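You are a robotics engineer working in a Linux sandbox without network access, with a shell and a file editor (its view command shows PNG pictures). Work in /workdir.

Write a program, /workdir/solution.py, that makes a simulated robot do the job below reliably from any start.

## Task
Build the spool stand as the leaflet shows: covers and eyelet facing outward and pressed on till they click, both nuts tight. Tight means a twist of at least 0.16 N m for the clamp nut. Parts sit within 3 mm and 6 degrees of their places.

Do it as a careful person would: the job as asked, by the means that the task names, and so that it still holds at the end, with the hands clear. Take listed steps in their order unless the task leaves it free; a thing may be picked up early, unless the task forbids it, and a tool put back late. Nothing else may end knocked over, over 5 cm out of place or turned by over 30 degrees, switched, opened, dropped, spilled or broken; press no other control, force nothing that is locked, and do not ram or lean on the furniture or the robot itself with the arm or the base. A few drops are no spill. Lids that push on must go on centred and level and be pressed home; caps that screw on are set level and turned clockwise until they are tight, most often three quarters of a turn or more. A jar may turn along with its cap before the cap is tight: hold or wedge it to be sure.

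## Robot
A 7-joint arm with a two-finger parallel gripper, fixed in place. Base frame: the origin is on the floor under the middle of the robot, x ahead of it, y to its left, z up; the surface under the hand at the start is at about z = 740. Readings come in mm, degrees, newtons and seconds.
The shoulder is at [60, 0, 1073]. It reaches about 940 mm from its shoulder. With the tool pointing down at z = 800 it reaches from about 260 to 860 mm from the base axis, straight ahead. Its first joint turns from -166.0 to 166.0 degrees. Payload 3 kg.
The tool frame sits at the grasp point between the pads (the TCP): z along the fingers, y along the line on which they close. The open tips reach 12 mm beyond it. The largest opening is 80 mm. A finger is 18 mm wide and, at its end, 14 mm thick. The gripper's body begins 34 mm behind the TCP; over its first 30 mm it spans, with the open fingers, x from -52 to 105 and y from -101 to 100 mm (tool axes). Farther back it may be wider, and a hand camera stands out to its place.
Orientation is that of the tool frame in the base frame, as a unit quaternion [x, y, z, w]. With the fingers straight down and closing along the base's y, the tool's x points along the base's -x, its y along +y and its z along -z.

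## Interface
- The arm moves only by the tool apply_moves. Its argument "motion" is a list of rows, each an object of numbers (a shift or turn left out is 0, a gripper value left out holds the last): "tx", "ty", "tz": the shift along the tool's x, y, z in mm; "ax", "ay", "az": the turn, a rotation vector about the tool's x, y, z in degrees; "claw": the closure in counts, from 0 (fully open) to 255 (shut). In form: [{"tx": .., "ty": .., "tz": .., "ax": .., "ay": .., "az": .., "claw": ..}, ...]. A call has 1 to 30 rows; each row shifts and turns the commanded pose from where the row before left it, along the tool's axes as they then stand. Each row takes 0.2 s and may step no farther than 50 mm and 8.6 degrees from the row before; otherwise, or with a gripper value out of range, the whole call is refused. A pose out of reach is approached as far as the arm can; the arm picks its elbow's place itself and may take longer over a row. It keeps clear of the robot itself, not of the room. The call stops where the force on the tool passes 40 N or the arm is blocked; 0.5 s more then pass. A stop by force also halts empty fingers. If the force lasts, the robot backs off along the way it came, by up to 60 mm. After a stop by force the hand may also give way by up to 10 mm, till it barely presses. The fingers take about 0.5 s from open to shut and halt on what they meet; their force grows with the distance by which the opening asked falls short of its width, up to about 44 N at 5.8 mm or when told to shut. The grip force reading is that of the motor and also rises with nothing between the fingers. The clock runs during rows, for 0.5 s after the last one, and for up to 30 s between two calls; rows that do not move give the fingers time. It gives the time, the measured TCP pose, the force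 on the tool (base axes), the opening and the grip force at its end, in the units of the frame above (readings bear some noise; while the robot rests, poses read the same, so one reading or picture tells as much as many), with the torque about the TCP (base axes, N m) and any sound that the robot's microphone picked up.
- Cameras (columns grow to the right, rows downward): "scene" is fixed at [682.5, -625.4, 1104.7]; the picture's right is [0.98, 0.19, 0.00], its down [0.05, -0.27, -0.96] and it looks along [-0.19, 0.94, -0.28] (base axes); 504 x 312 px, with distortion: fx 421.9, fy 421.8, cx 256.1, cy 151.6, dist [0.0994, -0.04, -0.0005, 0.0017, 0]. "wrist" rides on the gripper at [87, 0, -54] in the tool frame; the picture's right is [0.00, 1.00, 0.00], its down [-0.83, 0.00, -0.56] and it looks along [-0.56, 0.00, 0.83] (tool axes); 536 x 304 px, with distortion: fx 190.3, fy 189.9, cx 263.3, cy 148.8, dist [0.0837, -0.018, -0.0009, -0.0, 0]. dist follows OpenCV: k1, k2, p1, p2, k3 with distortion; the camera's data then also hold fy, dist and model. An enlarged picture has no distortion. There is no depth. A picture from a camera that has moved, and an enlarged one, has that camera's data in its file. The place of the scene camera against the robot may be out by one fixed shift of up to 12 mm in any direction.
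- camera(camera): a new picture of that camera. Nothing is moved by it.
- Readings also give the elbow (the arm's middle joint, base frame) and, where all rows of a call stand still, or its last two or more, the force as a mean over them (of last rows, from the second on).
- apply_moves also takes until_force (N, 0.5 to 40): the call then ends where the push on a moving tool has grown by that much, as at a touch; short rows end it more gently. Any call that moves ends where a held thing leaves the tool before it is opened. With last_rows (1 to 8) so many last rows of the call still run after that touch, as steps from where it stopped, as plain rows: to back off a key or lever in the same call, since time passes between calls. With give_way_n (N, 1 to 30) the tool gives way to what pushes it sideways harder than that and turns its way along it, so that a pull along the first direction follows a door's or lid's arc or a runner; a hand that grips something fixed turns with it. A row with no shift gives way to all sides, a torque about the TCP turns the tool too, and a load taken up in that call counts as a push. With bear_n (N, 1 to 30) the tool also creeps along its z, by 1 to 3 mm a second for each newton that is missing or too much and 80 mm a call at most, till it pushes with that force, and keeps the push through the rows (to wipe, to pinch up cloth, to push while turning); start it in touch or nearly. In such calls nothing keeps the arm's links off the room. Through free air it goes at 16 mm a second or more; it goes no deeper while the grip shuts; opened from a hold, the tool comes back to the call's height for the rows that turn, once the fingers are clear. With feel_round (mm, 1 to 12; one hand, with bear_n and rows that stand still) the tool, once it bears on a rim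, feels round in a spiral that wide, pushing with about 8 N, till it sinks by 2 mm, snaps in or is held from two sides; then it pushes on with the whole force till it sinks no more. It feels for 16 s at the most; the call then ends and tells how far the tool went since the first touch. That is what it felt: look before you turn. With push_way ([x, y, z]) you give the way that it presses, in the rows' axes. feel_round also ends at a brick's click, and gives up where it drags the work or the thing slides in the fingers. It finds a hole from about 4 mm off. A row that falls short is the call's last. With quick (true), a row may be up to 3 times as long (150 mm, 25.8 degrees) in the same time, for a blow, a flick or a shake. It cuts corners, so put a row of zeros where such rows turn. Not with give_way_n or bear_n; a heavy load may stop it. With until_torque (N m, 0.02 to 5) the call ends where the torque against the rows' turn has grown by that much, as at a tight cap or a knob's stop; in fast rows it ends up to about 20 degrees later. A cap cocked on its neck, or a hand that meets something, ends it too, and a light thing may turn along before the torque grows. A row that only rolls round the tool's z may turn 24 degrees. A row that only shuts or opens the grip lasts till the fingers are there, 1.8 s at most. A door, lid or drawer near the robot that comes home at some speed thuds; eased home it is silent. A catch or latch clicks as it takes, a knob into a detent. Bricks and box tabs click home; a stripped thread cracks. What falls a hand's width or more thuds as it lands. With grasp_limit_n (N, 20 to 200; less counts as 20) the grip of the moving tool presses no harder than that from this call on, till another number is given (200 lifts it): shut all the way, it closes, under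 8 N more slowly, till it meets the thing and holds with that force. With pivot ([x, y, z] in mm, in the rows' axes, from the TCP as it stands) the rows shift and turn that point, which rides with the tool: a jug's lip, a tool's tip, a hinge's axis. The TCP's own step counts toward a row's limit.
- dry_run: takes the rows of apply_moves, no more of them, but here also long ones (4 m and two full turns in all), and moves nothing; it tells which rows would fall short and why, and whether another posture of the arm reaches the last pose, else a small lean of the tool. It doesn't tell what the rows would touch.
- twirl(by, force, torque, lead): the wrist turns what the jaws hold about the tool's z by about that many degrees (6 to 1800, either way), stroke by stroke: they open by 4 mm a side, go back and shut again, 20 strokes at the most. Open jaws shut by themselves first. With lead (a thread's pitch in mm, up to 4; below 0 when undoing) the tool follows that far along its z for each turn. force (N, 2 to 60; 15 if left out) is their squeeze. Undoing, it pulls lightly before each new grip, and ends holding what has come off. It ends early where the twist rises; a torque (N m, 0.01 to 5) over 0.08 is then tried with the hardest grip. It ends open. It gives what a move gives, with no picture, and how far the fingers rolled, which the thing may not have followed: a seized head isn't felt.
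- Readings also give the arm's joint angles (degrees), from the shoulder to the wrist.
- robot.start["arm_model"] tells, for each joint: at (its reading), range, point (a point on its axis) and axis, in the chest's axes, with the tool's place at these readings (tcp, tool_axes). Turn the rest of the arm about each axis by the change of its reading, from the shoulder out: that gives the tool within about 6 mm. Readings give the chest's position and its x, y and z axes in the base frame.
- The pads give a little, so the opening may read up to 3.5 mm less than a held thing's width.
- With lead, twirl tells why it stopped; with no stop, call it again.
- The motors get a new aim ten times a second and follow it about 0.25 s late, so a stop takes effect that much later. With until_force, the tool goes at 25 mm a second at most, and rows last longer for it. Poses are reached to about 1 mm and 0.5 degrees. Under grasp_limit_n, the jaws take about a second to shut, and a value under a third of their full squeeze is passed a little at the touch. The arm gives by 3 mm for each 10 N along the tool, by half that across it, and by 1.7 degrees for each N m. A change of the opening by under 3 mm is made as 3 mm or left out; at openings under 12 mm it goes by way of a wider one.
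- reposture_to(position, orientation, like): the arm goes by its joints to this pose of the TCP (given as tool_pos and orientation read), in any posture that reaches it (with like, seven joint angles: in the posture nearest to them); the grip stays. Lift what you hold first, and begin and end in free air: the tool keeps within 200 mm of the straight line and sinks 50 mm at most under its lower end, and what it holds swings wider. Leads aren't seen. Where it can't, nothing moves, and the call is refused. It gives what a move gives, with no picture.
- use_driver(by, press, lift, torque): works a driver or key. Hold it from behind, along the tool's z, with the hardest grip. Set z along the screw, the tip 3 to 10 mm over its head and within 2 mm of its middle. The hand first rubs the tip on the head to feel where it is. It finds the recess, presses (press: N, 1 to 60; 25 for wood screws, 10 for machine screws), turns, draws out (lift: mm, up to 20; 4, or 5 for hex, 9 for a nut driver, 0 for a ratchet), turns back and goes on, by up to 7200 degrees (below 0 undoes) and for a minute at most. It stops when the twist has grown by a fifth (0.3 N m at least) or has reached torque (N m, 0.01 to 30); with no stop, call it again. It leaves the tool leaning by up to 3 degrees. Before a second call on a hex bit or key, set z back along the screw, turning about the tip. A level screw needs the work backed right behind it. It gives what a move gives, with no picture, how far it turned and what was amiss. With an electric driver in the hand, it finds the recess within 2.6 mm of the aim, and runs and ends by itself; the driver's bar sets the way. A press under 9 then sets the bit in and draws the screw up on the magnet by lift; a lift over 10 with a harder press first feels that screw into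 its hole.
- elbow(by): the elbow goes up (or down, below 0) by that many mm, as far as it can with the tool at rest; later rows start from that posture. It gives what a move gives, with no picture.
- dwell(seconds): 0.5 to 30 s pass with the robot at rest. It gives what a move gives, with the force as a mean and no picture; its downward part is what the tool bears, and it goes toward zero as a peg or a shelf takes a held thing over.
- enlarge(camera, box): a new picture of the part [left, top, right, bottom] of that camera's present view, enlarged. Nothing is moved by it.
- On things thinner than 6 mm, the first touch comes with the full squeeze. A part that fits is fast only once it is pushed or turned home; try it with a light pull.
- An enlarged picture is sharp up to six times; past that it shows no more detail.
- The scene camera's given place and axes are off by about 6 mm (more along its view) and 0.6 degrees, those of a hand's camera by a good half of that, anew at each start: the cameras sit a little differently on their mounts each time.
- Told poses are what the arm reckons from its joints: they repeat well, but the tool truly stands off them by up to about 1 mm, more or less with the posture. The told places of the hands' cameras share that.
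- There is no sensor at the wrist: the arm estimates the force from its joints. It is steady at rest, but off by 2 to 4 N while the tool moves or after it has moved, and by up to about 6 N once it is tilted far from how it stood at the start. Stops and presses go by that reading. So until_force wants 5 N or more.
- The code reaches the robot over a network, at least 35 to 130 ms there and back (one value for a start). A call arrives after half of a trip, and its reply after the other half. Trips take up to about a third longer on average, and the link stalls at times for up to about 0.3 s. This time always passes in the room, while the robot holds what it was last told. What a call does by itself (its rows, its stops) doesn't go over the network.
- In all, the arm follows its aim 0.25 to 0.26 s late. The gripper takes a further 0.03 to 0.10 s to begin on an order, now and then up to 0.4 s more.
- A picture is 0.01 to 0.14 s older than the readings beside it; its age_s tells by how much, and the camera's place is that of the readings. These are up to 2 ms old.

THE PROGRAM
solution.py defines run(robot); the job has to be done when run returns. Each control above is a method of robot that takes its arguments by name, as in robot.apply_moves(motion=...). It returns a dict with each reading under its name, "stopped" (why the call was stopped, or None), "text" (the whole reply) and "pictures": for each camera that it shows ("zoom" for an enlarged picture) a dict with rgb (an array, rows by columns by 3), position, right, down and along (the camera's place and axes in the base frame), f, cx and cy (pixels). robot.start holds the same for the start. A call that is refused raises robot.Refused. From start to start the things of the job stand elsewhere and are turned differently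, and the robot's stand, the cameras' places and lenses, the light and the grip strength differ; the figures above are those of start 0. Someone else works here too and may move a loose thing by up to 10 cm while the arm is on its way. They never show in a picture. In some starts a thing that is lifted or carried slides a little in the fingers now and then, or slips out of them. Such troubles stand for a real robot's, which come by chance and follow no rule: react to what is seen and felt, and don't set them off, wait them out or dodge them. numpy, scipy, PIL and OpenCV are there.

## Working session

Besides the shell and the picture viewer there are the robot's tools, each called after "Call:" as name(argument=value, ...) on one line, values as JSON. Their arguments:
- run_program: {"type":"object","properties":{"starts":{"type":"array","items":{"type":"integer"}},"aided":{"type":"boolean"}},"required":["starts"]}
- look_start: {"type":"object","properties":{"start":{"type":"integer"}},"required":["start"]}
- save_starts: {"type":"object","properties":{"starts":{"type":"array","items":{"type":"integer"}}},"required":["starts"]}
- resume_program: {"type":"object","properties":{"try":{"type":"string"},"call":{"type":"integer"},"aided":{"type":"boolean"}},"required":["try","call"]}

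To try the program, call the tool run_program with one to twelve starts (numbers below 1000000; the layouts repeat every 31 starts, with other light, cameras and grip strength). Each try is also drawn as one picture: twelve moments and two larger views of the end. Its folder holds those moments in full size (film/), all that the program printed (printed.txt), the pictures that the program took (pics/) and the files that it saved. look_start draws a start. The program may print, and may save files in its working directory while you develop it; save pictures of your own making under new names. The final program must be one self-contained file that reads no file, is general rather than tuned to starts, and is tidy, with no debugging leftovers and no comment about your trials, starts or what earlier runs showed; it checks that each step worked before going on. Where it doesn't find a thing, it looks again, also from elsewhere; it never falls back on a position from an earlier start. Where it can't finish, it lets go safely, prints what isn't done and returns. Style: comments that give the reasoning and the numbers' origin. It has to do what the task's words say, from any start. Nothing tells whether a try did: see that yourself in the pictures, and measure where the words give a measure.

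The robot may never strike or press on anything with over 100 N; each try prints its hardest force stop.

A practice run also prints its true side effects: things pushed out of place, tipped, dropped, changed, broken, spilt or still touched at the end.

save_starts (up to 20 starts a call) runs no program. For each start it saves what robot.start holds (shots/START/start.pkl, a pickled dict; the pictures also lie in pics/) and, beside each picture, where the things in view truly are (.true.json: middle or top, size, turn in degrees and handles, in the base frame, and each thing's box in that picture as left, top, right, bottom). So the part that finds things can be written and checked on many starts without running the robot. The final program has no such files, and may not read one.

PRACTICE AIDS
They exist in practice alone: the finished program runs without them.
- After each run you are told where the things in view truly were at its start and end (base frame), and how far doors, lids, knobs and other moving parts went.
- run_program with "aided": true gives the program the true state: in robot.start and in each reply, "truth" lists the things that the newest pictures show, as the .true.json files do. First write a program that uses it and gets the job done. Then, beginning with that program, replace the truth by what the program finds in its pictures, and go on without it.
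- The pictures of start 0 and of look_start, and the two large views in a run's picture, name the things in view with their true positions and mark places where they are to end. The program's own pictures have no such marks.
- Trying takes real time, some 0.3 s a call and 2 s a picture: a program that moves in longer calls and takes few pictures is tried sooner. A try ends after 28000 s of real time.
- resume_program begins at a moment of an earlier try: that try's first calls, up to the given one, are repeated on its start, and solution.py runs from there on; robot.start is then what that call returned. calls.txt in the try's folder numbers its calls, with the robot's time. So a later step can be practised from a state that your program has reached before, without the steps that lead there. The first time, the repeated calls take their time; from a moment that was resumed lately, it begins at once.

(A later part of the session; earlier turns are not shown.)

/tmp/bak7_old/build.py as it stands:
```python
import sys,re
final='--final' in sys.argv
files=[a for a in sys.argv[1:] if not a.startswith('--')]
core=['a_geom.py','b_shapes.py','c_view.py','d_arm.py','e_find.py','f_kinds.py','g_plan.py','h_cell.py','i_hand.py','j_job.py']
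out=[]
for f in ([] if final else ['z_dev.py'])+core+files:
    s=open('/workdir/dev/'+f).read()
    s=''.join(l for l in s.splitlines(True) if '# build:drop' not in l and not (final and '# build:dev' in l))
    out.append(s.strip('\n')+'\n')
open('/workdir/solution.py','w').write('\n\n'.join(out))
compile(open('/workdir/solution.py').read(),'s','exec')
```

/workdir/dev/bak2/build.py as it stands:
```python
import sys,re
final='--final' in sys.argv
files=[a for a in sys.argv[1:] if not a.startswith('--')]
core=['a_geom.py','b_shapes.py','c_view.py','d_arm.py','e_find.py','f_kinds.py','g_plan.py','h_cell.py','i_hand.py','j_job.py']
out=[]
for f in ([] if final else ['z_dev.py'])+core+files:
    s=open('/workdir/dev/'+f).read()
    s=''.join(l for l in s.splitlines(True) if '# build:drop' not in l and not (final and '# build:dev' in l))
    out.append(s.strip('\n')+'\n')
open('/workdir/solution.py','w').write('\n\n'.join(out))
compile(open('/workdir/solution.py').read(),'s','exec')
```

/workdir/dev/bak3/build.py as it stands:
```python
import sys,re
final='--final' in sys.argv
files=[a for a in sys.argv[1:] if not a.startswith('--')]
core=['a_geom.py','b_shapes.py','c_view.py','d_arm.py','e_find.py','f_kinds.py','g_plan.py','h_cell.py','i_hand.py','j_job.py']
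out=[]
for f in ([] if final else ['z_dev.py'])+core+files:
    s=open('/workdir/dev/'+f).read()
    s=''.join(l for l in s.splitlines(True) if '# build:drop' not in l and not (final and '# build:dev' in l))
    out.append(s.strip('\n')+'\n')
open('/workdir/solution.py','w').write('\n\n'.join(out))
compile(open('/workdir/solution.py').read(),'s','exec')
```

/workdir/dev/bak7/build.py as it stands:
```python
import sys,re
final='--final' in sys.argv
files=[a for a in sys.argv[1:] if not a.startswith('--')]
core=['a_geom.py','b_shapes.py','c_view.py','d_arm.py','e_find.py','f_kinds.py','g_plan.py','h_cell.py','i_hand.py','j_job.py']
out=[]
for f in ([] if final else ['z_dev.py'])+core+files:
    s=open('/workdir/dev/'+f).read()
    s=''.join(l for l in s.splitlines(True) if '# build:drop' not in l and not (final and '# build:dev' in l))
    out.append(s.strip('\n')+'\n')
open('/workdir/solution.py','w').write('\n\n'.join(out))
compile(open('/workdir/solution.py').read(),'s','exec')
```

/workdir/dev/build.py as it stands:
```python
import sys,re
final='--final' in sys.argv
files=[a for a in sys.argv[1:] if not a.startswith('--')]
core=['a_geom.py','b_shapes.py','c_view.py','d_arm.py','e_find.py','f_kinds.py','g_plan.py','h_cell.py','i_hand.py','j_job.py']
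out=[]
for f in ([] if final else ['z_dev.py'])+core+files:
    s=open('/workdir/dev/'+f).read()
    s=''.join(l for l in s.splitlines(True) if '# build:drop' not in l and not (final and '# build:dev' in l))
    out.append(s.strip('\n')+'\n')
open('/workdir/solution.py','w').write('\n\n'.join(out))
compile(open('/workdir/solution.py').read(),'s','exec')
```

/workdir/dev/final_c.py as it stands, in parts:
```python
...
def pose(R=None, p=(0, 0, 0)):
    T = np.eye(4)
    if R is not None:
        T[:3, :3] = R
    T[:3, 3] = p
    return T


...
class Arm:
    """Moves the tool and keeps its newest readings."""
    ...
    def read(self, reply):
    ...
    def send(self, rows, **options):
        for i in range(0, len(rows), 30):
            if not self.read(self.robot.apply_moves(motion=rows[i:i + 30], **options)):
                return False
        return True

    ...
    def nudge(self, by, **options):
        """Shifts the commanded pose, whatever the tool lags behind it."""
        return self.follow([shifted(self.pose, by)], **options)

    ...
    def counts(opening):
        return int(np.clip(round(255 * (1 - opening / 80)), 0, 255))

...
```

```bash
cd /workdir/dev; cat g_plan.py; sed -n 1,75p b_shapes.py
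```

```text
from d_arm import *  # build:drop
from f_kinds import *  # build:drop
from z_dev import LOG  # build:drop


# ---------------------------------------------------------------- room to move, and regrasps

class Heights:
    """The height of everything on the table, in cells of 2 mm."""

    CORNER = np.array([-200, -800])

    def __init__(self, z=None):
        self.z = np.full((750, 1000), TABLE, np.float32) if z is None else z.copy()

    def cells(self, points):
        index = ((points[..., :2] - self.CORNER) / 2 + 0.5).astype(int)
        return np.clip(index[..., 0], 0, 749), np.clip(index[..., 1], 0, 999)

    def at(self, points):
        return self.z[self.cells(points)]

    def add(self, shape, T):
        for corners in shape.corners:
            corners = apply(T, corners)
            (i0, i1), (j0, j1) = self.cells(np.array([corners.min(0), corners.max(0)]))
            xy = np.moveaxis(np.mgrid[i0:i1 + 1, j0:j1 + 1], 0, 2) * 2 + self.CORNER
            rim, faces = ConvexHull(corners[:, :2]).equations, ConvexHull(corners).equations
            faces = faces[faces[:, 2] > 0.2]
            top = (-(xy @ faces[:, :2].T + faces[:, 3]) / faces[:, 2]).min(2)
            top = np.where((xy @ rim[:, :2].T + rim[:, 2]).max(2) < 0.8, top, 0)
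            patch = self.z[i0:i1 + 1, j0:j1 + 1]
            patch[:] = np.maximum(patch, np.minimum(top, corners[:, 2].max()))

    def widened(self, cells):
        disc = cv2.getStructuringElement(cv2.MORPH_ELLIPSE, (2 * cells + 1,) * 2)
        return Heights(cv2.dilate(self.z, disc))

    def gaps(self, poses, points):
        """For each pose, the least height of its points over what lies under them."""
        least = [np.zeros(0)]
        for i in range(0, len(poses), 200):
            some = poses[i:i + 200]
            placed = points @ some[:, :3, :3].transpose(0, 2, 1) + some[:, None, :3, 3]
            least.append((placed[..., 2] - self.at(placed)).min(1))
        return np.concatenate(least)


def stand_off(tool):
    """Where the tool waits over a grasp: far enough back to look and to turn."""
    return shifted(tool, -18 * tool[..., :3, 2] + 27 * Z)


class Planner:
    """Finds the cheapest chain of picks and set-downs that ends with a part built in.

    The hand is too bulky to turn a part through a right angle at one lean, so such a part is
    picked up leaning one way, stood up leaning the other way, and taken anew from above.
    """

    def __init__(self, reach, heights, rests, boards):
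        self.reach, self.heights, self.boards = reach, heights, boards
        cluttered = Heights(np.maximum(heights.z, rests.z))
        # The tips may come within 2 mm of things, the hand's body within 6 mm. When a part is
        # taken from its rest, they have to reach in where that rest may be.
        self.near, self.near_rests, self.wide = heights.widened(1), cluttered.widened(1), cluttered.widened(3)
        self.spots = {}

    def hand_cost(self, tools, slack=0.0):
        """Grows as the hand's body comes near things and the arm near its limits.

        It is dear to pass under 3 mm over anything, and out of the question under 1 mm less slack.
        """
        strain = np.maximum(self.reach.strain(tools), self.reach.strain(
            np.array([stand_off(T) for T in tools]).reshape(-1, 4, 4)))
        gap = np.where(strain < 1.2 + 0.03 * slack, 99.0, -99)
        if len(tools):
            lowest = np.argsort(HAND_POINTS @ tools[0, 2, :3])
            for some in np.split(HAND_POINTS[lowest], [30]):
                ok = gap > 1 - slack
                gap[ok] = np.minimum(gap[ok], self.wide.gaps(tools[ok], some))
        cost = (3 * strain ** 2 + 60 * np.maximum(strain - 1, 0)
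                + 3 * np.exp(1 - np.maximum(gap, 0) / 3) + 5 * np.maximum(3 - gap, 0))
        return np.where(gap > 1 - slack, cost, np.inf)

    def cost(self, poses, grasp, slack=0.0, risk=None):
        """The same for a grasp on a part at each of the poses, the fingers included.

        risk: what it costs to reach in where a rest may be, if that is allowed at all.
        """
        tools = poses @ grasp.tool
        cost = np.where(tools[:, 2, 2] < -0.42, grasp.weakness + 0.5 * (1 + tools[:, 2, 2]), np.inf)
        ok = np.isfinite(cost)
        cost[ok] += self.hand_cost(tools[ok], slack)
        ok = np.isfinite(cost)
        tips = fingers(round(grasp.opening)).points
        gap = self.near_rests.gaps(tools[ok], tips)
        if risk is not None:
            cost[ok] += risk * (gap < 0)
            gap = self.near.gaps(tools[ok], tips)
        cost[ok] += np.where(gap > -0.3 - 0.4 * slack,
                             np.exp(0.7 - np.maximum(gap, -1)) + 10 * np.maximum(0.7 - gap, 0), np.inf)
        return cost

    def placements(self, kind, up):
        """Poses on free parts of the boards with the part's direction up on top, and their costs.

        Most lie near an edge, where the camera or the box behind it can hang below the board.
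        """
        if (key := (kind, *up)) not in self.spots:
            rng = np.random.default_rng(0)
            places = rng.uniform(-1, 1, (9000, 2)) * (130, 150)
            for i, half in enumerate((130, 150)):
                places[i::3, i] = np.sign(places[i::3, i]) * (half - rng.uniform(8, 40, 3000))
            rests = np.array([kind.resting(up, a, BOARD_THICK * Z) for a in range(0, 360, 10)])
            poses = rests[rng.integers(0, len(rests), len(places))]
            poses[:, :2, 3] += places
            # The part may overhang, if the middle 60 % of its feet and 8 mm round them don't.
            rest = kind.resting(up, 0, np.zeros(3))
            points = apply(rest, np.vstack([kind.shape.hull, kind.shape.points[::4]]))
            feet = 0.6 * points[points[:, 2] < (1 if np.max(kind.ups @ up) > 0.999 else np.inf)]
            feet = apply(inverse(rest), box(*np.sort(feet, axis=0)[[0, -1], :2].T, (0,)))
            outermost = abs(feet @ poses[:, :2, :3].transpose(0, 2, 1) + poses[:, None, :2, 3]).max(1)
            poses = np.vstack([board @ poses[(outermost < (122, 142)).all(1)] for board in self.boards])
            shadow = apply(inverse(rest), np.vstack([points[::4] * (0.5, 0.5, 0), points * (1, 1, 0)]))
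            for some in np.split(shadow, [12]):
                poses = poses[self.wide.gaps(poses, some) > -1]
            far = np.linalg.norm(poses[:, :2, 3] - self.reach.shoulder[:2], axis=1)
            keep = np.argsort(abs(far - 560) + rng.uniform(0, 400, len(far)))[:1500]
            self.spots[key] = poses[keep], 1 + (abs(far[keep] - 560) / 250) ** 2
        return self.spots[key]

    @staticmethod
    def detour(poses, T):
        """What it costs to carry a part to the other board: that way is long, and leads over the stand."""
        return 0.035 * np.maximum(np.linalg.norm(poses[:, :3, 3] - T[:3, 3], axis=1) - 220, 0)

    def plan(self, kind, T, goals, shunned=(), held=None):
        """The pose to take the part in, the grasp, and where to set it down.

        With no place to set it down, it is to be built in. goals: the poses that count as that.
        shunned: grasps that have failed. held: the grasp, if the part is in the hand already.
        """
        grasps, twins = kind.grasps + [held] * bool(held), np.array(kind.twins(T))
        if held:
            picks = np.array([[0 if g is held else np.inf] for g in grasps])
        else:
            raised = apply(T, kind.shape.hull)[:, 2].min() - TABLE - BOARD_THICK
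            risk = 0 if 0 < kind.rest < 2 * raised else 4
            picks = np.array([self.cost(twins, g, risk=risk) + 2 * shunned.count(g)
                              + 2 * sum(map(g.likeness, shunned)) for g in grasps])
        first = picks.min(1)
        # With the camera on the inner side, the part hides the place that it goes to.
        togo = np.array([self.hand_cost(goals @ g.tool).min() + 1.0 * (g.tool[2, 0] < -0.5)
                         if g.final else np.inf for g in grasps])
        if np.isinf(togo).all():
            raise Setback(f"no room for the hand at the {kind.name}'s seat")
        onward, best, tables = [None] * len(grasps), (np.inf,), {}
        for depth in range(4):
            i = (first + togo).argmin()
            if first[i] + togo[i] + 2 * depth < best[0]:
                best = (first[i] + togo[i] + 2 * depth, twins[picks[i].argmin()], grasps[i], onward[i])
            if best[0] < 5 + 6 * depth or depth == 3 or np.isinf(first).all():
                break
            before = togo.copy()
            for k, up in enumerate(kind.ups):
                suits = [j for j, g in enumerate(grasps) if -g.tool[:3, 2] @ up > 0.42]
                leads_on = [j for j in suits if np.isfinite(before[j])]
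                if not leads_on or k > 1 and T[2, :3] @ up < 0.5:
                    continue
                poses, value = self.placements(kind, up)
                for j in suits:
                    if (k, j) not in tables:
                        tables[k, j] = self.cost(poses, grasps[j])
                value = value + np.min([tables[k, j] + before[j] for j in leads_on], axis=0)
                value += self.detour(poses, T)
                for j in suits:
                    total = tables[k, j] + value
                    if len(total) and total.min() < togo[j]:
                        togo[j], onward[j] = total.min(), poses[total.argmin()]
        LOG(' cost', round(best[0], 1))  # build:dev
        if len(best) > 1:
            return best[1:]
        if held:
            return T, held, self.any_spot(kind, held, T)
        # No chain is seen to the end, so any pick will do that gets the part into the open.
        proper = [(twins[picks[i].argmin()], grasps[i]) for i in np.argsort(first)[:6] if first[i] < np.inf]
        for P, grasp in itertools.chain(proper, self.rescues(kind, T, shunned)):
            with contextlib.suppress(Setback):
                return P, grasp, self.any_spot(kind, grasp, P)
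        raise Setback(f"no way to take the {kind.name}")

    def rescues(self, kind, T, shunned):
        """For a part that has fallen awkwardly: any grasps that there is room for, the best first.

        It may turn as the fingers close, so how it is then held isn't known.
        """
        found = list(self.scoops(kind, T))
        for P in kind.twins(T)[::3 if kind.round and abs(T[2, 2]) > 0.7 else 1]:
            for width, gap, tools, weakness in kind.all_holds:
                cost = weakness + self.cost(P @ tools, Grasp(np.eye(4), width, gap), risk=4)
                found += [(cost[i], Grasp(inverse(T) @ P @ tools[i], width, gap))
                          for i in np.argsort(cost)[:30]]
        found = [(cost + sum(3 * np.exp(-swing(g.tool, grasp.tool) / 30) for g in shunned), grasp)
                 for cost, grasp in found if cost < np.inf]
        LOG(' rescues', len(found), sorted(round(f[0], 1) for f in found)[:3])  # build:dev
        grasps = (g for _, g in sorted(found, key=lambda f: f[0]) if not self.catches_more(T, g))
        for grasp in itertools.islice(grasps, 6):
            grasp.known = False
            yield T, grasp

    def catches_more(self, T, grasp):
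        """Whether something else, such as a post of the base, would be between the fingers."""
        between = box((-PAD, 0, PAD), np.linspace(-0.5, 0.5, 15) * grasp.width, (TIP - 3,))
        return self.heights.gaps((T @ grasp.tool)[None], between)[0] < -3

    def scoops(self, kind, T):
        """Grasps on whatever of a part the fingers get round, with their costs."""
        points, middle = apply(T, kind.shape.points), apply(T, kind.shape.middle)
        for yaw, lean, aside, rise in itertools.product(
                range(0, 360, 12), (0, -25, 25, -50, 50), (0, -4, 4, -7, 7), (1.5, 4)):
            R = upright(yaw) @ turn(Y, lean)
            tool = pose(R, middle - 6 * R[:, 2] + aside * level(R[:, 0]))
            tool[2, 3] = points[:, 2].min() + rise - (Grip.PAD @ R[2, ::2]).min()
            x, y, z = apply(inverse(tool), points).T
            y = y[(abs(x) < PAD + 2) & (z < TIP + 1)]
            if len(y) > 20 and np.ptp(y) < 70 and z.min() > -31:
                tool = shifted(tool, R[:, 1] * (y.min() + y.max()) / 2)
                grasp = Grasp(inverse(T) @ tool, np.ptp(y), 3, 4 + 0.15 * abs(aside) + 0.4 * rise)
                yield self.cost(T[None], grasp, risk=4)[0], grasp

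    def any_spot(self, kind, held, T):
        """The easiest way to set a held part down.

        If need be it ends a few mm short of the board, or as askew as it is at T.
        """
        suited = [up for up in kind.ups if -held.tool[:3, 2] @ up > 0.42]
        for ups, lift in itertools.product(filter(None, (suited, [T[2, :3]])), (0, 2, 4, 7, 11)):
            poses, value = map(np.concatenate, zip(*(self.placements(kind, up) for up in ups)))
            poses[:, 2, 3] += lift
            cost = self.cost(poses, held) + value + self.detour(poses, T)
            if np.isfinite(cost).any():
                return poses[cost.argmin()]
        raise Setback(f"no place to set the {kind.name} down")
from a_geom import *  # build:drop


# ---------------------------------------------------------------- the things
# All sizes were measured by fitting these models to enlarged pictures (to about 0.2 mm).
# A part's own frame is that of the part lying face up: x along it, z out of its face, and y
# the way that points up once it is built in.

def mirrored(blocks):
    return list(blocks) + [b * (-1, 1, 1) for b in blocks]


def side_plate(y, thick):
    """The outline that rails and covers share: two lobes, and a notch for the bar between."""
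    z = (0, thick)
    slope = [(8.6, y + 13.2), (30.2, y + 13.2), (30.2, y + 33.4), (8.6, y + 20.4)]
    return mirrored([box((30.2, 57), (y, y + 35.3), z), prism(slope, z)]) + [
        box((-30.2, 30.2), (y, y + 13.2), z)]


def socket(x, y, a, b):
    """A pocket of 2a by 2b on the base: walls of 4 mm, with a 1.2 mm chamfer at the mouth."""
    wall = [(0, 8), (4, 8), (4, 20), (1.2, 20), (0, 18.8)]
    return [np.array([(x + (i * (a + d)), y + j * (b + d), z) for d, z in wall for i, j in side])
            for side in (((1, 1), (1, -1)), ((-1, 1), (-1, -1)),
                         ((1, 1), (-1, 1)), ((1, -1), (-1, -1)))]


def rounded(a, b, r):
    return [(i * (a - r + r * np.cos(t)), j * (b - r + r * np.sin(t)))
            for i in (-1, 1) for j in (-1, 1) for t in np.linspace(0, np.pi / 2, 6)]


TABLE = 740    # the task's figure
PIN_X, PIN_Y, PIN_TIP = 42, 33.9, 18    # the rail's pins
SLOT_X, POST_X, SOCKET_Y = 28.35, 68, -82.1
PLATE, SHOULDER, STUD_TOP = 8, 34.3, 54.4    # heights on the base
BOARD_THICK, FIXTURE = 8, 9    # a board, and the tallest rest on it

BASE_PLATE = Shape([prism(rounded(85, 100, 12), (0, PLATE))], step=3)
BASE = Shape(
    BASE_PLATE.corners + socket(SLOT_X, 0, 7.3, 30.4)
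    + socket(-SLOT_X, 0, 7.3, 30.4) + socket(0, SOCKET_Y, 8.4, 5.4),
    [(s * POST_X, 0, *rod) for s in (-1, 1)
     for rod in ((6.05, PLATE, SHOULDER), (2.9, SHOULDER, STUD_TOP - 0.4))], step=3)
SOCKET = Shape(socket(0, SOCKET_Y, 8.4, 5.4))
SOCKET_BLOCK = Shape([SOCKET.hull])
RAIL = Shape(
    side_plate(12.4, 4.8) + [box((-30, 30), (0.2, 12.1), (0, 13.9)),
                             box((-28, 28), (12.1, 23.9), (0, 13.3))],
    [(s * PIN_X, PIN_Y, 3.85, 4.8, PIN_TIP - 1) for s in (-1, 1)],
    [(s * PIN_X, PIN_Y, 2.9, PIN_TIP) for s in (-1, 1)])
COVER = Shape(side_plate(0, 5), [(s * PIN_X, 21.5, 7.95, 5, 7.5) for s in (-1, 1)],
              [(s * PIN_X, 21.5, 4.6, 0) for s in (-1, 1)])
COVER_HOLES = Shape(side_plate(0, 5), rings=[(s * PIN_X, 21.5, 4.6, 0) for s in (-1, 1)], step=1,
                    skip=lambda p: np.hypot(abs(p[:, 0]) - PIN_X, p[:, 1] - 21.5) > 5)
COVER_RIM = np.array([(x, np.interp(abs(x), (8.6, 8.7, 30.2, 30.3), (13.2, 20.4, 33.4, 35.3)), 2.5)
                      for x in range(-55, 56, 5)])
# Only its ends show where the bar is lengthwise, so its long edges are mostly left out.
BAR = Shape([box((-79, 79), (-7.9, 7.9), (0, 8))],
            rings=[(s * POST_X, 0, 3.6, z) for s in (-1, 1) for z in (0, 8)], step=1,
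            skip=lambda p: (abs(p[:, 0]) < 63) & (abs(p[:, 0]) % 7 > 1))
GUIDE = Shape([box((-8, 8), (0.3, 12), (0.1, 10)), box((-10.9, 10.9), (12, 36), (0.1, 10))],
              [(0, 45, 11.9, 0.1, 9.85)], [(0, 45, 6.2, 10), (0, 45, 2, 0)], step=1.3)
GUIDE_MOUTH = Shape([box((-10.9, 10.9), (12, 57), (0.1, 9.9))], rings=[(0, 45, 6.2, 10)], step=1,
                    skip=lambda p: p[:, 2] < 9.95)
EYELET = Shape(rods=[(0, 0, 4.9, 0.3, 7.1), (0, 0, 7.93, 7.1, 15.8)],
               rings=[(0, 0, 3.46, 16)], step=1)
NUT = Shape(rods=[(0, 0, 8, 0, 3), (0, 0, 11.75, 3, 13)],
            rings=[(0, 0, 3.3, z) for z in (0, 13)], step=1)
NUT_HOLE = Shape(rods=[(0, 0, 11.75, 0.1, 12.9)], rings=[(0, 0, 3.3, z) for z in (0, 13)], step=0.7,
                 skip=lambda p: np.hypot(p[:, 0], p[:, 1]) > 4)
BEARING = Shape(rods=[(0, 0, 11, 0.25, 6.75)],
                rings=[(0, 0, r, z) for r in (9.26, 5.72) for z in (0, 7)], step=1)
RING = Shape(rods=[(0, 0, 11, 0, 8)], rings=[(0, 0, 5.6, 8)], step=1)    # the eyelet's rest
```

```bash
cd /workdir/dev; sed -n 1,406p h_cell.py; sed -n 478,500p h_cell.py
```

```text
from e_find import *  # build:drop
from g_plan import *  # build:drop


# ---------------------------------------------------------------- the table, as far as it is known

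class Part:
    """A part and its last known pose. seat: its pose on the base, once it is built in."""

    def __init__(self, kind, T, views=()):
        self.kind, self.shape, self.pose, self.views = kind, kind.shape, T, list(views)
        self.seat, self.shunned = None, []
        self.perch = T    # while it is held: where it was taken from, or is about to be set down

    @property
    def middle(self):
        return apply(self.pose, self.shape.middle)


class Cell:
    """Knows where things are, looks at them with the hand's camera, and gets about among them."""

    def __init__(self, robot):
        self.robot, self.arm = robot, Arm(robot)
        picture = robot.start["pictures"]["wrist"]
        self.lens = picture["f"], np.array([picture["cx"], picture["cy"]]), picture["dist"]
        self.frame = np.array(picture["rgb"].shape[1::-1], float)
        self.camera = inverse(self.arm.pose) @ View(picture).told
        self.mount, self.grey = np.eye(4), None
        self.boards, self.base, self.leaflet, self.parts = [], None, None, []
        self.fixed, self.rests = Heights(), Heights()
        self.held = self.grasp = None
        self.surveyed = self.bumped = False
        self.last_seen = {}    # by kind, where a part was before it went missing
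        self.phantoms = []    # places where a part seemed to be, but wasn't found from close by

    # ---- pictures

    def picture(self, middle, half_width):
        half = self.frame / self.frame[0] * np.clip(half_width, self.frame[0] / 12, self.frame[0] / 2)
        middle = np.clip(middle, half, self.frame - half)
        corners = np.clip(np.r_[middle - half, middle + half], 0, np.tile(self.frame, 2))
        reply = self.robot.enlarge(camera="wrist", box=corners.tolist())
        view = View(reply["pictures"]["zoom"], self.mount)
        view.add_screen(fingers(round(self.arm.opening)), self.arm.pose, 1.2 if self.parts else 4)
        return view

    def close_up(self, points, border=6):
        """An enlarged picture that takes in the points and some mm round them."""
        f, centre, (k1, k2, *_) = self.lens
        local = apply(inverse(self.arm.pose @ self.camera @ self.mount), points)
        depth = np.maximum(local[:, 2:], 20)
        rays = np.clip(local[:, :2] / depth, -1.4, 1.4)
        square = (rays ** 2).sum(1, keepdims=True)
        pixels = np.clip(centre + f * rays * (1 + k1 * square + k2 * square ** 2), 0, self.frame)
        half = np.ptp(pixels, axis=0) / 2 + border * f / depth.mean()
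        return self.picture((pixels.min(0) + pixels.max(0)) / 2,
                            (half * self.frame[0] / self.frame).max())

    def overview(self, tiles=True):
        """The whole picture, and the part of it above the fingers at twice the size."""
        views = [self.picture(self.frame / 2, self.frame[0] / 2)]
        spots = box((0.34, 0.66), (0.25, 0.53), (0,))[:, :2] if tiles else []
        return views + [self.picture(self.frame * spot, self.frame[0] / 4) for spot in spots]

    def look_down_on(self, point, height):
        """Puts the camera over the point, the fingers out of the way on its far side, if it can.

        Nothing is known of what stands round the table, so the hand stays over the work.
        """
        outside = self.from_work(point)
        point = point - outside * max(0, 1 - 230 / max(np.linalg.norm(outside), 1))
        azimuth, heights = heading(point - self.arm.reach.shoulder), self.heights().widened(8)
        for back, side in itertools.product(range(0, 300, 40), (0, 40, -40)):
            R = upright(azimuth + side) @ turn(Y, 14)
            T = pose(R, np.r_[point[:2], TABLE + height] - (back - 20) * turn(Z, azimuth) @ X)
            if self.arm.reach.strain(T)[0] < 0.7 and self.room([T], heights) > 15 and self.way_to(T):
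                self.travel(T, None if self.held else 80)
                return True
        return False

    # ---- room

    def heights(self, without=None):
        heights = Heights(self.fixed.z)
        if self.base is not None:
            heights.add(BASE, self.base)
        for part in self.parts:
            if part not in (without, self.held):
                heights.add(part.shape, part.pose)
        return heights

    def from_work(self, point):
        """The level step to a point from the nearest middle of a board or of the base."""
        return min(((point - T[:3, 3]) * (1, 1, 0) for T in self.boards + [self.base]), key=np.linalg.norm)

    def on_stand(self, part):
        """Whether a loose part lies over the middle of the base, where it is in the way."""
        return (abs(apply(inverse(self.base) @ part.pose, part.shape.hull)[:, :2]) < (70, 75)).all(1).any()

    def screens(self, subject=None):
        """The things that may hide a part or the base."""
        things = [(p.shape, p.pose, 0.7) for p in self.parts if p is not subject]
        if subject is None:
            return [t for t in things if np.linalg.norm(t[1][:3, 3] - self.base[:3, 3]) < 250]
        things = [t for t in things if np.linalg.norm(t[1][:3, 3] - subject.middle) < 160]
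        # The guide's socket is as black as a nut, and one would seem to fit in its hollow.
        return things + [(BASE, self.base, 0.3)] + [(SOCKET_BLOCK, self.base, 0)] * (subject.shape is NUT)

    def is_hidden(self, part):
        """Whether other things hide most of a part from the hand's camera."""
        eye, points = (self.arm.pose @ self.camera)[:3, 3], apply(part.pose, part.shape.points)
        return np.any([shape.hides(apply(inverse(T), eye), apply(inverse(T), points), grow)
                       for shape, T, grow in self.screens(part)], axis=0).mean() > 0.6

    def room(self, tools, heights):
        points = [HAND_POINTS, fingers(round(self.arm.opening)).points]
        if self.held:
            points.append(apply(inverse(self.grasp.tool), self.held.shape.points))
        return heights.gaps(np.array(tools), np.vstack(points)).min()

    def way_to(self, goal):
        """The lowest way that is free, so that a part that slips can't fall far; None if none is.

        The table ends just before the boards, so a held part is kept over them if it can be.
        """
        arm, heights, free = self.arm, self.heights().widened(5), []
        ways = itertools.product((0, 15, 30, 50, 80, 120, 170, 240), (0, 30, 60, 130, 220))
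        for rise, bow in sorted(ways, key=lambda w: w[0] + 0.3 * w[1]):
            low = min(arm.place[2], goal[2, 3]) + rise
            start, end = (shifted(T, max(0, low - T[2, 3]) * Z) for T in (arm.pose, goal))
            path = [start] + arm.sweep(start, end, bow)
            spare = arm.reach.posture(np.array(path))[0]
            if (self.room(path, heights) > 10 and spare.max() < max(410, spare[0] + 1)
                    and spare.min() > min(5, spare[0] - 1)):
                # A stop takes effect 0.25 s late, so the way down ends at a pace that can't hit hard.
                drop = end[2, 3] - goal[2, 3]
                free.append(path + [shifted(goal, up * Z) for up in (24, 16, 8, 0) if up < drop + 1])
                if not self.held or self.overhang(path) < max(0, self.overhang([start, end])) + 3:
                    return free[-1]
        LOG('  overhang', [round(self.overhang(p)) for p in free]) if free else 0  # build:dev
        return min(free, key=self.overhang, default=None)

    def overhang(self, tools):
        """How far the TCP gets outside the outline round both boards."""
        corners = np.vstack([apply(T, BOARD.hull) for T in self.boards])
        rim = ConvexHull(corners[:, :2]).equations
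        return (np.array(tools)[:, :2, 3] @ rim[:, :2].T + rim[:, 2]).max()

    def travel(self, goal, opening=None):
        arm = self.arm
        if opening is not None and abs(opening - arm.opening) > 1:
            arm.jaws(opening)
        if abs(arm.joints[2]) > 80:
            self.raise_elbow()
        self.go(goal)
        if np.linalg.norm(arm.place - goal[:3, 3]) > 6:
            self.raise_elbow()
            raise Setback("the arm fell short")

    def go(self, goal):
        if not (path := self.way_to(goal)):
            raise Setback("no free way")
        self.move(path, still=1)

    def raise_elbow(self):
        """Ways are planned with the elbow up and the third joint near 0, but the arm may let it stray.

        The tool swings about while the posture changes, so that is done well above the leaflet.
        """
        azimuth = heading(self.arm.place - self.arm.reach.shoulder)
        T = pose(upright(azimuth), turn(Z, azimuth) @ (540, 0, TABLE + 350))
        LOG('  raise elbow', self.arm.joints)  # build:dev
        self.go(T)
        if self.arm.place[2] > TABLE + 320:
            self.arm.read(self.robot.reposture_to(
                position=T[:3, 3].tolist(), orientation=Rotation.from_matrix(T[:3, :3]).as_quat().tolist(),
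                like=[float(azimuth), 10, 0, 100, 0, 70, 0]))
            self.carry()

    def move(self, poses, **options):
        done = self.arm.follow(poses, **options)
        self.carry()
        if not done:
            self.bumped = "force" in self.arm.reply["stopped"]
            raise Setback(self.arm.reply["stopped"])

    def carry(self):
        if self.held:
            self.held.pose = self.arm.pose @ inverse(self.grasp.tool)

    # ---- the first look round

    def survey(self):
        """Finds the boards, the base, the leaflet and the parts, and how the camera sits."""
        self.mount, self.parts = np.eye(4), []
        views = self.find_furniture()
        self.find_mount(views)
        self.fixed = Heights()
        for board in self.boards:
            self.fixed.add(BOARD, board)
        self.mark_leaflet(views)
        self.mark_clutter(views, "cloth")
        places = [T[:3, 3] + out * level(T[:3, 3]) for out in (0, 110, -110) for T in self.boards]
        close = []
        for i, place in enumerate(places + [self.base[:3, 3]]):
            fresh = self.glance(place, 230, views)
            views, close = fresh[:1] + views, close + fresh
            if i > 0 and len(self.parts) == sum(k.count for k in KINDS):
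                break
        for view, part in itertools.product(close, self.parts):
            if not part.kind.rest:
                view.add_screen(part.shape, part.pose, 3)
        for board in self.boards:
            self.mark_clutter(close, "wood", board)
        self.surveyed = True

    def find_furniture(self):
        """Swings round at the start's height till the boards and the base between them are seen."""
        scene = View(self.robot.start["pictures"]["scene"])
        wood = np.argwhere(colour_mask(scene, "wood", table_colour([scene])))[:, ::-1]
        wood = scene.on_plane(wood, TABLE)
        wood = wood[np.linalg.norm(wood[:, :2], axis=1) < 1000]
        ahead = heading(wood.mean(0) if len(wood) else self.arm.place)
        views = []
        for aside in (-25, 5, 35, 65, -55):
            azimuth = ahead + aside
            self.travel(pose(upright(azimuth) @ turn(Y, 14), turn(Z, azimuth) @ (570, 0, TABLE + 295)))
            views += self.overview(tiles=False)
            if len(views) >= 3:
                self.grey = table_colour(views)
                self.boards = find_boards(views, self.grey)
                if len(self.boards) == 2:
                    base, quality = find_base(views, np.mean(self.boards, axis=0)[:3, 3])
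                    LOG('base', ahead, base[:3, 3].round(), round(quality, 2))  # build:dev
                    if quality > 0.3:
                        self.base = base
                        self.mark_leaflet(views)
                        return views
        raise Setback("the boards and the base weren't found")

    def mark_leaflet(self, views):
        middle = np.mean(self.boards, axis=0)[:3, 3]
        out = level(np.cross(Z, self.boards[0][:3, 3] - self.boards[1][:3, 3]))
        out *= np.sign(out @ middle)
        self.leaflet = find_leaflet(views, middle + 190 * out, heading(out) - 90)
        LOG('leaflet', self.leaflet[:3, 3].round())  # build:dev
        # Its sheet has a thickness, and its foot a lip.
        for forward in (0, 4):
            self.fixed.add(LEAFLET, self.leaflet @ pose(p=-forward * Y))

    def find_mount(self, views):
        """Turns the wrist over the base: what seems to swing round shows how the camera sits."""
        toward = level(self.base[:3, 3] - self.arm.reach.shoulder)
        close = []
        for spin in (-100, -20, 60, 140, 175):
            T = pose(upright(heading(toward) + spin), self.base[:3, 3] + 125 * Z)
            T = shifted(T, -55 * toward)
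            if self.arm.reach.strain(T)[0] < 1 and self.room([T], self.heights().widened(10)) > 10:
                self.travel(T, 80)
                close.append(self.close_up(apply(self.base, BASE.hull), 10))
        if len(close) < 3:
            raise Setback("no room to look round the base")
        mount, base = rough_mount(close, self.base)
        for view in views:
            view.pose = view.told @ mount
        things = [[BASE, base]] + [[BOARD, fit(BOARD, T, views, LEVEL, (8, 5, 3))[0]] for T in self.boards]
        mount = calibrate(close + views, things, mount)
        LOG('mount', mount[:3, 3].round(2), rotation_vector(mount[:3, :3]).round(2), 'base', things[0][1][:3, 3].round(1), round(heading(things[0][1][:, 0]), 1), [round(match(BASE, things[0][1], [v]), 2) for v in close])  # build:dev
        if np.median([match(BASE, things[0][1], [view]) for view in close]) < 0.5:
            raise Setback("the pictures of the base don't agree")
        self.mount, (base, *self.boards) = mount, (T for _, T in things)
        self.base = base_way_round(base, close)

    def mark_clutter(self, views, colour, board=None):
        """Raises the map under cloth, or where a board shows no wood: there it has rests."""
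        points = box(np.arange(-200, 1300, 2), np.arange(-800, 1200, 2), (TABLE + BOARD_THICK,))
        if board is not None:
            points = apply(board, grid((122, 142), 1.4)) + BOARD_THICK * Z
        seen, coloured = np.zeros((2, len(points)))
        for view in views:
            pixels = view.project(points).round().astype(int)
            inside = view.inside(pixels)
            at = pixels[inside, 1], pixels[inside, 0]
            seen[inside] += view.open[at]
            coloured[inside] += colour_mask(view, colour, self.grey)[at]
        marks = Heights(np.zeros_like(self.fixed.z))
        marks.z[marks.cells(points[(seen > 0) & ((coloured > 0.5 * seen) == (board is None))])] = 1
        marks.z = cv2.morphologyEx(marks.z, cv2.MORPH_OPEN, np.ones((3, 3) if board is not None else (7, 7)))
        if board is None:
            self.fixed.z = np.maximum(self.fixed.z, marks.widened(5).z * (TABLE + 100))
        else:
            self.rests.z = np.maximum(self.rests.z, marks.z * (TABLE + BOARD_THICK + FIXTURE))

    def ground(self, points):
        """The height of the table, board or base plate under the points; near an edge, the lower."""
        z = np.full(len(points), TABLE)
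        plates = [(self.base, (82, 97), PLATE)] + [(T, (127, 147), BOARD_THICK) for T in self.boards]
        for T, half, top in plates:
            z[(abs(apply(inverse(T), points)[:, :2]) < half).all(1)] = TABLE + top
        return z

    def find_parts(self, kind, fresh, earlier=(), doubt=0.0):
        """Adds the parts of a kind that the fresh pictures show and that aren't known yet."""
        found = []
        for place, guesses in self.seeds(kind, fresh) if self.missing(kind) else ():
            T, merit, near = self.examine(kind, place, earlier, guesses)
            # The patch may be only a piece of the part, which then runs out of the picture.
            if merit > 0.28 and not near.inside(near.project(apply(T, kind.shape.hull))).all():
                again = self.examine(kind, apply(T, kind.shape.middle), earlier)
                T, merit, near = max((T, merit, near), again, key=lambda f: f[1])
            LOG(' seed', kind.name, len(guesses), place[:2].round(), round(merit, 2), None if T is None else (apply(T, kind.shape.middle).round(1), T[2, :3].round(2)))  # build:dev
            merit -= 0.15 * sum(np.linalg.norm((place - other)[:2]) < 20 for other in self.phantoms)
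            # Black and white are no sure signs, so more is asked of nuts and covers. The straight
            # edges of a bar that has fallen onto the stand fit fairly well at any height.
            asked = {"nut": 0.7, "cover": 0.55, "bar": 0.66 if self.surveyed else 0.47}.get(kind.name, 0.47)
            if merit > asked - doubt:
                found.append((merit, Part(kind, T, [near])))
        for _, part in sorted(found, key=lambda f: -f[0]):
            if self.missing(kind) and all(np.linalg.norm(part.middle - p.middle) > 10 for p in self.parts):
                self.parts.append(part)

    def seeds(self, kind, fresh):
        """The places where an unknown part of a kind may be, each with any guesses at its pose."""
        alike = [(p.shape, p.pose) for p in self.parts if p.kind is kind and self.surveyed]
        patches = blobs([view.without(alike) for view in fresh], kind.name, self.grey, TABLE + 16,
                        *kind.patch_sides())
        if self.surveyed and kind.name == "bearing":
            # One that has fallen may stand on its edge, and then shows no blue from above.
            patches += [(place, view) for place, view in
                        blobs(fresh[1:], "steel", self.grey, TABLE + 16, (5, 28), (15, 36))
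                        if self.rests.at(place) == TABLE]
        known = [(p.shape, p.pose, 4) for p in self.parts] + [(LEAFLET, self.leaflet, 8)]
        if kind.name == "nut" and not self.surveyed:
            known.append((BASE, self.base, 6))
        seeds = []
        for place, view in patches:
            if not (any(np.linalg.norm(place - other) < 6 + 0.4 * kind.shape.radius for other, _ in seeds)
                    or any(shape.hides(apply(inverse(T), view.eye), apply(inverse(T), [place]), grow)[0]
                           for shape, T, grow in known)):
                seeds.append((place, []))
        if self.surveyed and kind.name == "cover":
            view = fresh[0].without(alike + [(LEAFLET, self.leaflet)])
            if guesses := guess_standing(kind, view, self.grey):
                seeds.append((apply(guesses[0], COVER.middle), guesses))
        return [seed for seed in seeds if np.linalg.norm(self.from_work(seed[0])) < 340]

    def examine(self, kind, place, earlier, guesses=()):
        """Enlarges a place. Returns the likeliest pose of such a part there, its merit, and the picture."""
        near = self.close_up(circle(place, kind.shape.radius, 12), 10)
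        others = [v for v in seeing(earlier, place, 0) if np.linalg.norm(v.eye - near.eye) > 80]
        screens = self.screens(Part(kind, pose(p=place)))
        # Rails and covers have one outline, so those that are built in would draw the guess to them.
        built = [(p.shape, p.pose) for p in self.parts if p.seat is not None and p.shape in (RAIL, COVER)]
        guesses = [*guesses, *guess_resting(kind, place, near.without(built), self.ground)]
        return *recognise(kind, guesses, near, others[:3], self.grey, self.ground, screens), near

    # ---- looking again

    def locate(self, part, span=5):
        """Corrects a loose part's pose from where the hand is; False if it isn't within span."""
        view = self.close_up(apply(part.pose, part.shape.hull), span + 3)
        kind, screens = part.kind, self.screens(part)

        def judged(T):
            T, quality = bed(kind, right_way_round(kind, T, view, screens), view, self.ground, screens)
            share = colour_share(kind, T, view, self.grey) if kind.name in COLOURS else 1
            return T, quality * (0.45 + 0.55 * share) * plausible(kind.shape, T, view, screens, 0)

        T, quality = fit_resting(kind, part.pose, [view], screens, span, 0.3 if span <= 5 else 1.5)
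        if part.views and span <= 5:
            both = fit_resting(kind, T, [view] + part.views, screens, 1.5, 0.3)[0]
            # The newest picture has the last word, since the arm's errors change with its posture.
            both, agreed = fit(part.shape, both, [view], (1, 1, 0.1, 0.05, 0.05, 1), (0.7, 0.5), screens)
            if agreed > quality - 0.06:
                T = both
        T, quality = judged(T)
        # It may have toppled. A nut looks so much alike either way up that less doubt is enough.
        below, margin = (0.85, 0.05) if part.shape is NUT else (0.62, 0.15)
        if quality < below:
            guesses = guess_resting(kind, apply(T, part.shape.middle), view, self.ground)
            other = recognise(kind, guesses, view, [], self.grey, self.ground, screens)[0]
            if other is not None:
                LOG('  toppled?', round(quality, 2), round(judged(other)[1], 2), other[2, :3].round(2))  # build:dev
                T, quality = max((T, quality), judged(other), key=lambda f: f[1] + margin * (f[0] is T))
        KEEP('locate', view, kind=part.kind.name, T=part.pose, found=T, tool=self.arm.pose, opening=self.arm.opening, grey=self.grey)  # build:dev
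        SHOW('locate', view, [(part.shape, T)], screens)  # build:dev
        LOG('  locate', part.kind.name, span, round(quality, 2), (apply(T, part.shape.middle) - part.middle).round(1), apply(T, part.shape.middle).round(1), T[2, :3].round(2))  # build:dev
        if quality < (0.42 if span <= 5 else 0.55):
            return False
        part.pose, part.views = kind.twins(T)[0], [view] + part.views[-1:] * (span <= 5)
        return True

    def forget(self, part):
        """Strikes off a part that isn't where it was taken to be; the search for it starts there."""
        self.parts.remove(part)
        self.last_seen[part.kind] = part.middle
        if part is self.held:
            self.held = self.grasp = None

    def place_base(self, T):
        self.base = T
        for part in self.parts:
            if part.seat is not None:
                part.pose = T @ part.seat

                    self.parts.append(Part(kind, T, [view]))

    def missing(self, kind):
        return kind.count - sum(p.kind is kind for p in self.parts)

    def is_gone(self, part, views):
        """Whether one of the pictures gives a clear sight of the part's place, and it is empty."""
        for view in seeing(views, part.middle, 0):
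            edges = view.visible_edges(part.shape, part.pose, self.screens(part))[0]
            if (view.inside(view.project(apply(part.pose, part.shape.hull))).all()
                    and len(edges) > 0.3 * len(part.shape.points)
                    and view.scale(part.middle) * part.shape.radius > 12):
                return (colour_share(part.kind, part.pose, view, self.grey) < 0.3
                        and match(part.shape, part.pose, [view], self.screens(part)) < 0.6)
        return False
```

```bash
cd /workdir/dev; cat x0.py e5.py; sed -n 150,177p f_kinds.py; grep -n NOTCH f_kinds.py | head -3; sed -n '/^def guess_standing/,/^def /p' e_find.py; ls ../runs/051_start31[0-4]/state_*; grep -h "STEP [67]" ../runs/051_start31[0-4]/log.txt; sed -n '/^class Arm/,$p' d_arm.py | head -90
```

```text
def restore(robot):
    robot=Counting(robot); KIND={k.name:k for k in KINDS}
    if not STATE:
        start={k:v for k,v in robot.start.items() if k not in ('pictures','truth')}
        start['pictures']={'wrist':{**robot.start['pictures']['wrist'],'rgb':robot.start['pictures']['wrist']['rgb']*0}}
        _START[0]=start
        return robot,Builder(robot)
    S=pickle.loads(zlib.decompress(base64.b64decode(STATE))); start=_START[0]=S['start']; _T[2]=S['call']
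    robot.start={**start,**{k:v for k,v in robot.start.items() if k!='pictures'}}
    c=Builder(robot)
    for n in 'mount grey boards base leaflet camera lens frame'.split(): setattr(c,n,S[n])
    c.fixed=Heights(S['fixed'].astype(np.float32)); c.rests=Heights(S['rests'].astype(np.float32))
    for n,T,seat in S['parts']:
        c.parts.append(Part(KIND[n],T)); c.parts[-1].seat=seat
    if 'built' in S: S['seats']=[(i,True) for i in S['built'].values()]
    for s,(i,done) in zip(c.seats,S['seats']): s.part,s.done=None if i is None else c.parts[i],done
    c.last_seen={KIND[k]:v for k,v in S.get('last_seen',{}).items()}
    c.surveyed=True
    return robot,c
def truth(robot,c,name,near=70):
    r=robot.enlarge(camera='wrist',box=[130,50,400,204])
    return [(t['centre'],t['yaw'],t['tilt']) for t in r.get('truth',[]) if name in t['name'] and np.linalg.norm(np.array(t['centre'])-c.arm.place)<near]
def run(robot):
    import traceback
    robot,c=restore(robot)
    try:
        c.build()
        c.withdraw()
        LOG('DONE',round(time.time()-_T[1])); print('done')
    except Enough: pass
    except Exception as e:
        LOG(traceback.format_exc()[-700:]); print('failed',repr(e),[s.done for s in c.seats].index(False))
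    def grasps(self):
        found = [Grasp(pose(axes(y=axis, z=-self.built_up), point), width, gap, *weakness, play=play)
                 for axis, point, width, gap, play, *weakness in self.finals]
        found += [grasp for grip in self.grips for grasp in Grip(self.shape, *grip).best(self.ups)]
        return found + [Grasp(g.tool @ pose(turn(Z, 180)), g.width, g.gap, g.weakness, g.play)
                        for g in found]

    def all_holds(self):
        return [Grip(self.shape, *grip).every() for grip in self.grips + list(self.spares)]


# The notch takes one finger with 1.2 mm to spare on each side. Nothing else on a cover can be
# gripped lengthwise, as a quarter turn about its length needs.
NOTCH = (8.6 + 57) / 2, 57 - 8.6, 1.3
KINDS = [
    Kind("rail", RAIL, 2, [Z, Y, (0, 0.13, -1)],
         [(X, (0, 6, 8), 60, 4, 70)]
         + [(X, (s * NOTCH[0], 29, 2.4), *NOTCH[1:], 30) for s in (-1, 1)]
         + [(Y, (x, 12.05, 9), 23.7, 4, 70) for x in (-20, 0, 20)]
         + [(Y, (x, 30.05, 2.4), 35.3, 4, 50) for x in (-48, 48)],
         # A pad right over the notch, which is as wide as it is, would wedge in it.
         [(Z, (x, 27.5, 6.65), 13.3, 3.5, 3) for x in (-6, 6)],
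         askew=[(0, 1, 0.9), (0, 1, -0.9)],
         spares=[(Z, (0, 18, 6.65), 13.3, 3.5, 70)] + [(Z, (x, 30, 2.4), 4.8, 4, 70) for x in (-45, 45)]),
    Kind("bearing", BEARING, 4, [Z, Y], [(X, (0, 0, 3.5), 21.8, 3, 34), (Z, (0, 0, 3.5), 6.5, 4, 60)],
         [(X, (0, 6.5, 7), 21.8, 2.5, 2.5)], round=True, reversible=True, rest=3.5),
165:NOTCH = (8.6 + 57) / 2, 57 - 8.6, 1.3
169:         + [(X, (s * NOTCH[0], 29, 2.4), *NOTCH[1:], 30) for s in (-1, 1)]
179:         [(X, (s * NOTCH[0], 17, 2.5), *NOTCH[1:], 32) for s in (-1, 1)]
def guess_standing(kind, view, grey):
    """The poses, either way round, of a cover on its edge whose rim lies on the bright strips.

    Their pixels are tried as the top of one of its lobes.
    """
    mask = colour_mask(view, "rim", grey)
    pixels = np.random.default_rng(0).permutation(np.argwhere(mask)[:, ::-1])[:300]
    mask, guesses, best = cv2.GaussianBlur(mask.astype(np.float32), (0, 0), 1), [], 0.4
    for lean, yaw in itertools.product(range(-60, 61, 15), range(0, 360, 3)) if len(pixels) else ():
        T = kind.resting(turn(X, lean) @ Y, yaw, (TABLE + PLATE) * Z)
        rim = apply(T, COVER_RIM)
        shifts = view.on_plane(pixels, rim[2, 2]) - rim[2]
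        share = view.covered(mask, rim + shifts[:, None]) - abs(lean) / 1000
        if share.max() > best:
            T, best = shifted(T, shifts[share.argmax()]), share.max()
            guesses = [T, T @ turned(np.eye(4), turn(Y, 180), kind.holes[1] * Z)]
    return guesses


def find_heaped(shape, view, base, screens):
../runs/051_start310/state_1007.bin
../runs/051_start310/state_1168.bin
../runs/051_start310/state_1241.bin
../runs/051_start310/state_148.bin
../runs/051_start310/state_249.bin
../runs/051_start310/state_324.bin
../runs/051_start310/state_402.bin
../runs/051_start310/state_48.bin
../runs/051_start310/state_482.bin
../runs/051_start310/state_562.bin
../runs/051_start310/state_648.bin
../runs/051_start310/state_732.bin
../runs/051_start310/state_820.bin
../runs/051_start311/state_1004.bin
../runs/051_start311/state_1184.bin
../runs/051_start311/state_1253.bin
../runs/051_start311/state_148.bin
../runs/051_start311/state_252.bin
../runs/051_start311/state_328.bin
../runs/051_start311/state_407.bin
../runs/051_start311/state_46.bin
../runs/051_start311/state_486.bin
../runs/051_start311/state_563.bin
../runs/051_start311/state_648.bin
../runs/051_start311/state_666.bin
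../runs/051_start311/state_779.bin
../runs/051_start311/state_836.bin
../runs/051_start312/state_1039.bin
../runs/051_start312/state_1243.bin
../runs/051_start312/state_1343.bin
../runs/051_start312/state_182.bin
../runs/051_start312/state_277.bin
../runs/051_start312/state_357.bin
../runs/051_start312/state_431.bin
../runs/051_start312/state_46.bin
../runs/051_start312/state_511.bin
../runs/051_start312/state_590.bin
../runs/051_start312/state_699.bin
../runs/051_start312/state_804.bin
../runs/051_start312/state_863.bin
../runs/051_start313/state_1019.bin
../runs/051_start313/state_1197.bin
../runs/051_start313/state_1404.bin
../runs/051_start313/state_1535.bin
../runs/051_start313/state_183.bin
../runs/051_start313/state_332.bin
../runs/051_start313/state_408.bin
../runs/051_start313/state_487.bin
../runs/051_start313/state_593.bin
../runs/051_start313/state_67.bin
../runs/051_start313/state_671.bin
../runs/051_start313/state_754.bin
../runs/051_start313/state_820.bin
../runs/051_start313/state_965.bin
../runs/051_start314/state_1152.bin
../runs/051_start314/state_1328.bin
../runs/051_start314/state_1425.bin
../runs/051_start314/state_163.bin
../runs/051_start314/state_281.bin
../runs/051_start314/state_355.bin
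../runs/051_start314/state_435.bin
../runs/051_start314/state_510.bin
../runs/051_start314/state_617.bin
../runs/051_start314/state_66.bin
../runs/051_start314/state_821.bin
../runs/051_start314/state_906.bin
../runs/051_start314/state_988.bin
895 #562 STEP 6 cover 1832
1026 #648 STEP 7 cover 2036
858 #563 STEP 6 cover 1795
976 #648 STEP 6 cover 1993
1008 #666 STEP 7 cover 2048
940 #590 STEP 6 cover 2163
1111 #699 STEP 7 cover 2433
1044 #671 STEP 6 cover 2091
1182 #754 STEP 7 cover 2296
1293 #820 STEP 7 cover 2451
924 #617 STEP 6 cover 1951
999 #659 STEP 6 cover 2054
1225 #821 STEP 7 cover 2367
class Arm:
    """Moves the tool and keeps its newest readings."""

    def __init__(self, robot):
        self.robot = robot
        self.reach = Reach(robot.start)
        self.clicks = 0
        self.read(robot.start)

    def read(self, reply):
        self.reply = reply
        self.pose = pose(Rotation.from_quat(reply["orientation"]).as_matrix(), reply["tool_pos"])
        self.force = np.array(reply["ft_force"])
        self.torque = np.array(reply["wrist_torque"])  # build:dev
        self.joints = np.array(reply["joint angles"])
        self.opening = reply["opening"]
        self.clicks += any(word in str(reply.get("heard")) for word in ("snap", "click"))
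        NOTE(reply)  # build:dev
        return not reply["stopped"]

    @property
    def place(self):
        return self.pose[:3, 3]

    def send(self, rows, **options):
        for i in range(0, len(rows), 30):
            if not self.read(self.robot.apply_moves(motion=rows[i:i + 30], **options)):
                return False
        return True

    def follow(self, poses, step=45.0, opening=None, still=0, **options):
        """Goes through the poses in straight legs; False where the move was stopped.

        The rows are steps from the measured pose, so they also make up for its last error.
        """
        rows, here = [], self.pose
        for goal in poses:
            shift = goal[:3, 3] - here[:3, 3]
            spin = rotation_vector(here[:3, :3].T @ goal[:3, :3])
            n = max(1, int(np.ceil(max(np.linalg.norm(shift) / step, np.linalg.norm(spin) / 8.3))))
            for k in range(n):
                local = (here[:3, :3] @ turn(spin, k / n)).T @ shift
                rows.append(dict(zip(("tx", "ty", "tz", "ax", "ay", "az"),
                                     map(float, np.r_[local, spin] / n))))
            here = goal
        if opening is not None:
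            rows[0]["claw"] = self.counts(opening)
        return self.send(rows + [{"tz": 0}] * still, **options)

    def nudge(self, by, **options):
        """Shifts the commanded pose, whatever the tool lags behind it."""
        return self.follow([shifted(self.pose, by)], **options)

    def settle(self, goal, within=0.3):
        """Works off the up to 1 mm by which the joints' friction leaves the tool short.

        Full corrections only swing it from side to side, so each is a part of the error.
        False where a move was stopped.
        """
        for share in (0.8, 0.6, 0.6, 0.5, 0.5, 0.5):
            shift = goal[:3, 3] - self.place
            spin = rotation_vector(goal[:3, :3] @ self.pose[:3, :3].T)
            if np.linalg.norm(shift) < within and np.linalg.norm(spin) < within:
                break
            if not self.follow([pose(turn(spin, share) @ self.pose[:3, :3], self.place + share * shift)]):
                return False
        return True

    @staticmethod
    def counts(opening):
        return int(np.clip(round(255 * (1 - opening / 80)), 0, 255))

    def jaws(self, opening, **options):
        self.send([{"claw": self.counts(opening)}], **options)
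        return self.opening

    def sweep(self, start, goal, bow=0):
        """Poses from start to goal that turn the wrist the way round that its last joint allows.

        bow: how far the way curves in toward the robot.
        """
        (lean0, yaw0), (lean1, yaw1) = (lean_and_yaw(T[:3, :3]) for T in (start, goal))
        rolls = self.reach.posture(np.array([start, goal]))[3]
        now = self.joints[6] - self.reach.roll_middle
        rolls[0] = now + wrap(rolls[0] - now)
        a, b = (T[:3, 3] - self.reach.shoulder for T in (start, goal))
        needed = wrap(heading(b) - heading(a)) - (rolls[1] - rolls[0])
        spin = needed + wrap(yaw1 - yaw0 - needed)
        n = int(np.ceil(max((np.linalg.norm(b - a) + 3 * bow) / 40, 0.5,
                            np.hypot(spin, np.linalg.norm(lean1 - lean0)) / 7.9)))
```

```bash
cd /workdir/dev; cat > x6.py <<'E'
def run(robot):
    arm=Arm.__new__(Arm); arm.robot=robot; arm.clicks=0; arm.read(robot.start)
    def tr(tag):
        r=robot.enlarge(camera='wrist',box=[130,50,400,204])
        print(tag,arm.place,arm.opening,arm.force,arm.torque,arm.reply['grasp_force'])
        for t in r.get('truth',[]):
            if ('cover' in t['name'] or 'roller rail' in t['name']) and np.linalg.norm(np.array(t['centre'])-arm.place)<48: print('   ',{k:v for k,v in t.items() if k not in ('box','size')})
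    print(arm.pose.round(3)); tr('held')
    arm.send([{"claw": arm.counts(51)}] + [{"tz": 0}] * 5, grasp_limit_n=200); tr('open')
    for k in range(2):
        arm.nudge(-10*arm.pose[:3,2],step=5,until_force=12); tr('back')
E
python3 build.py x6.py
```

```text
(no output)
```

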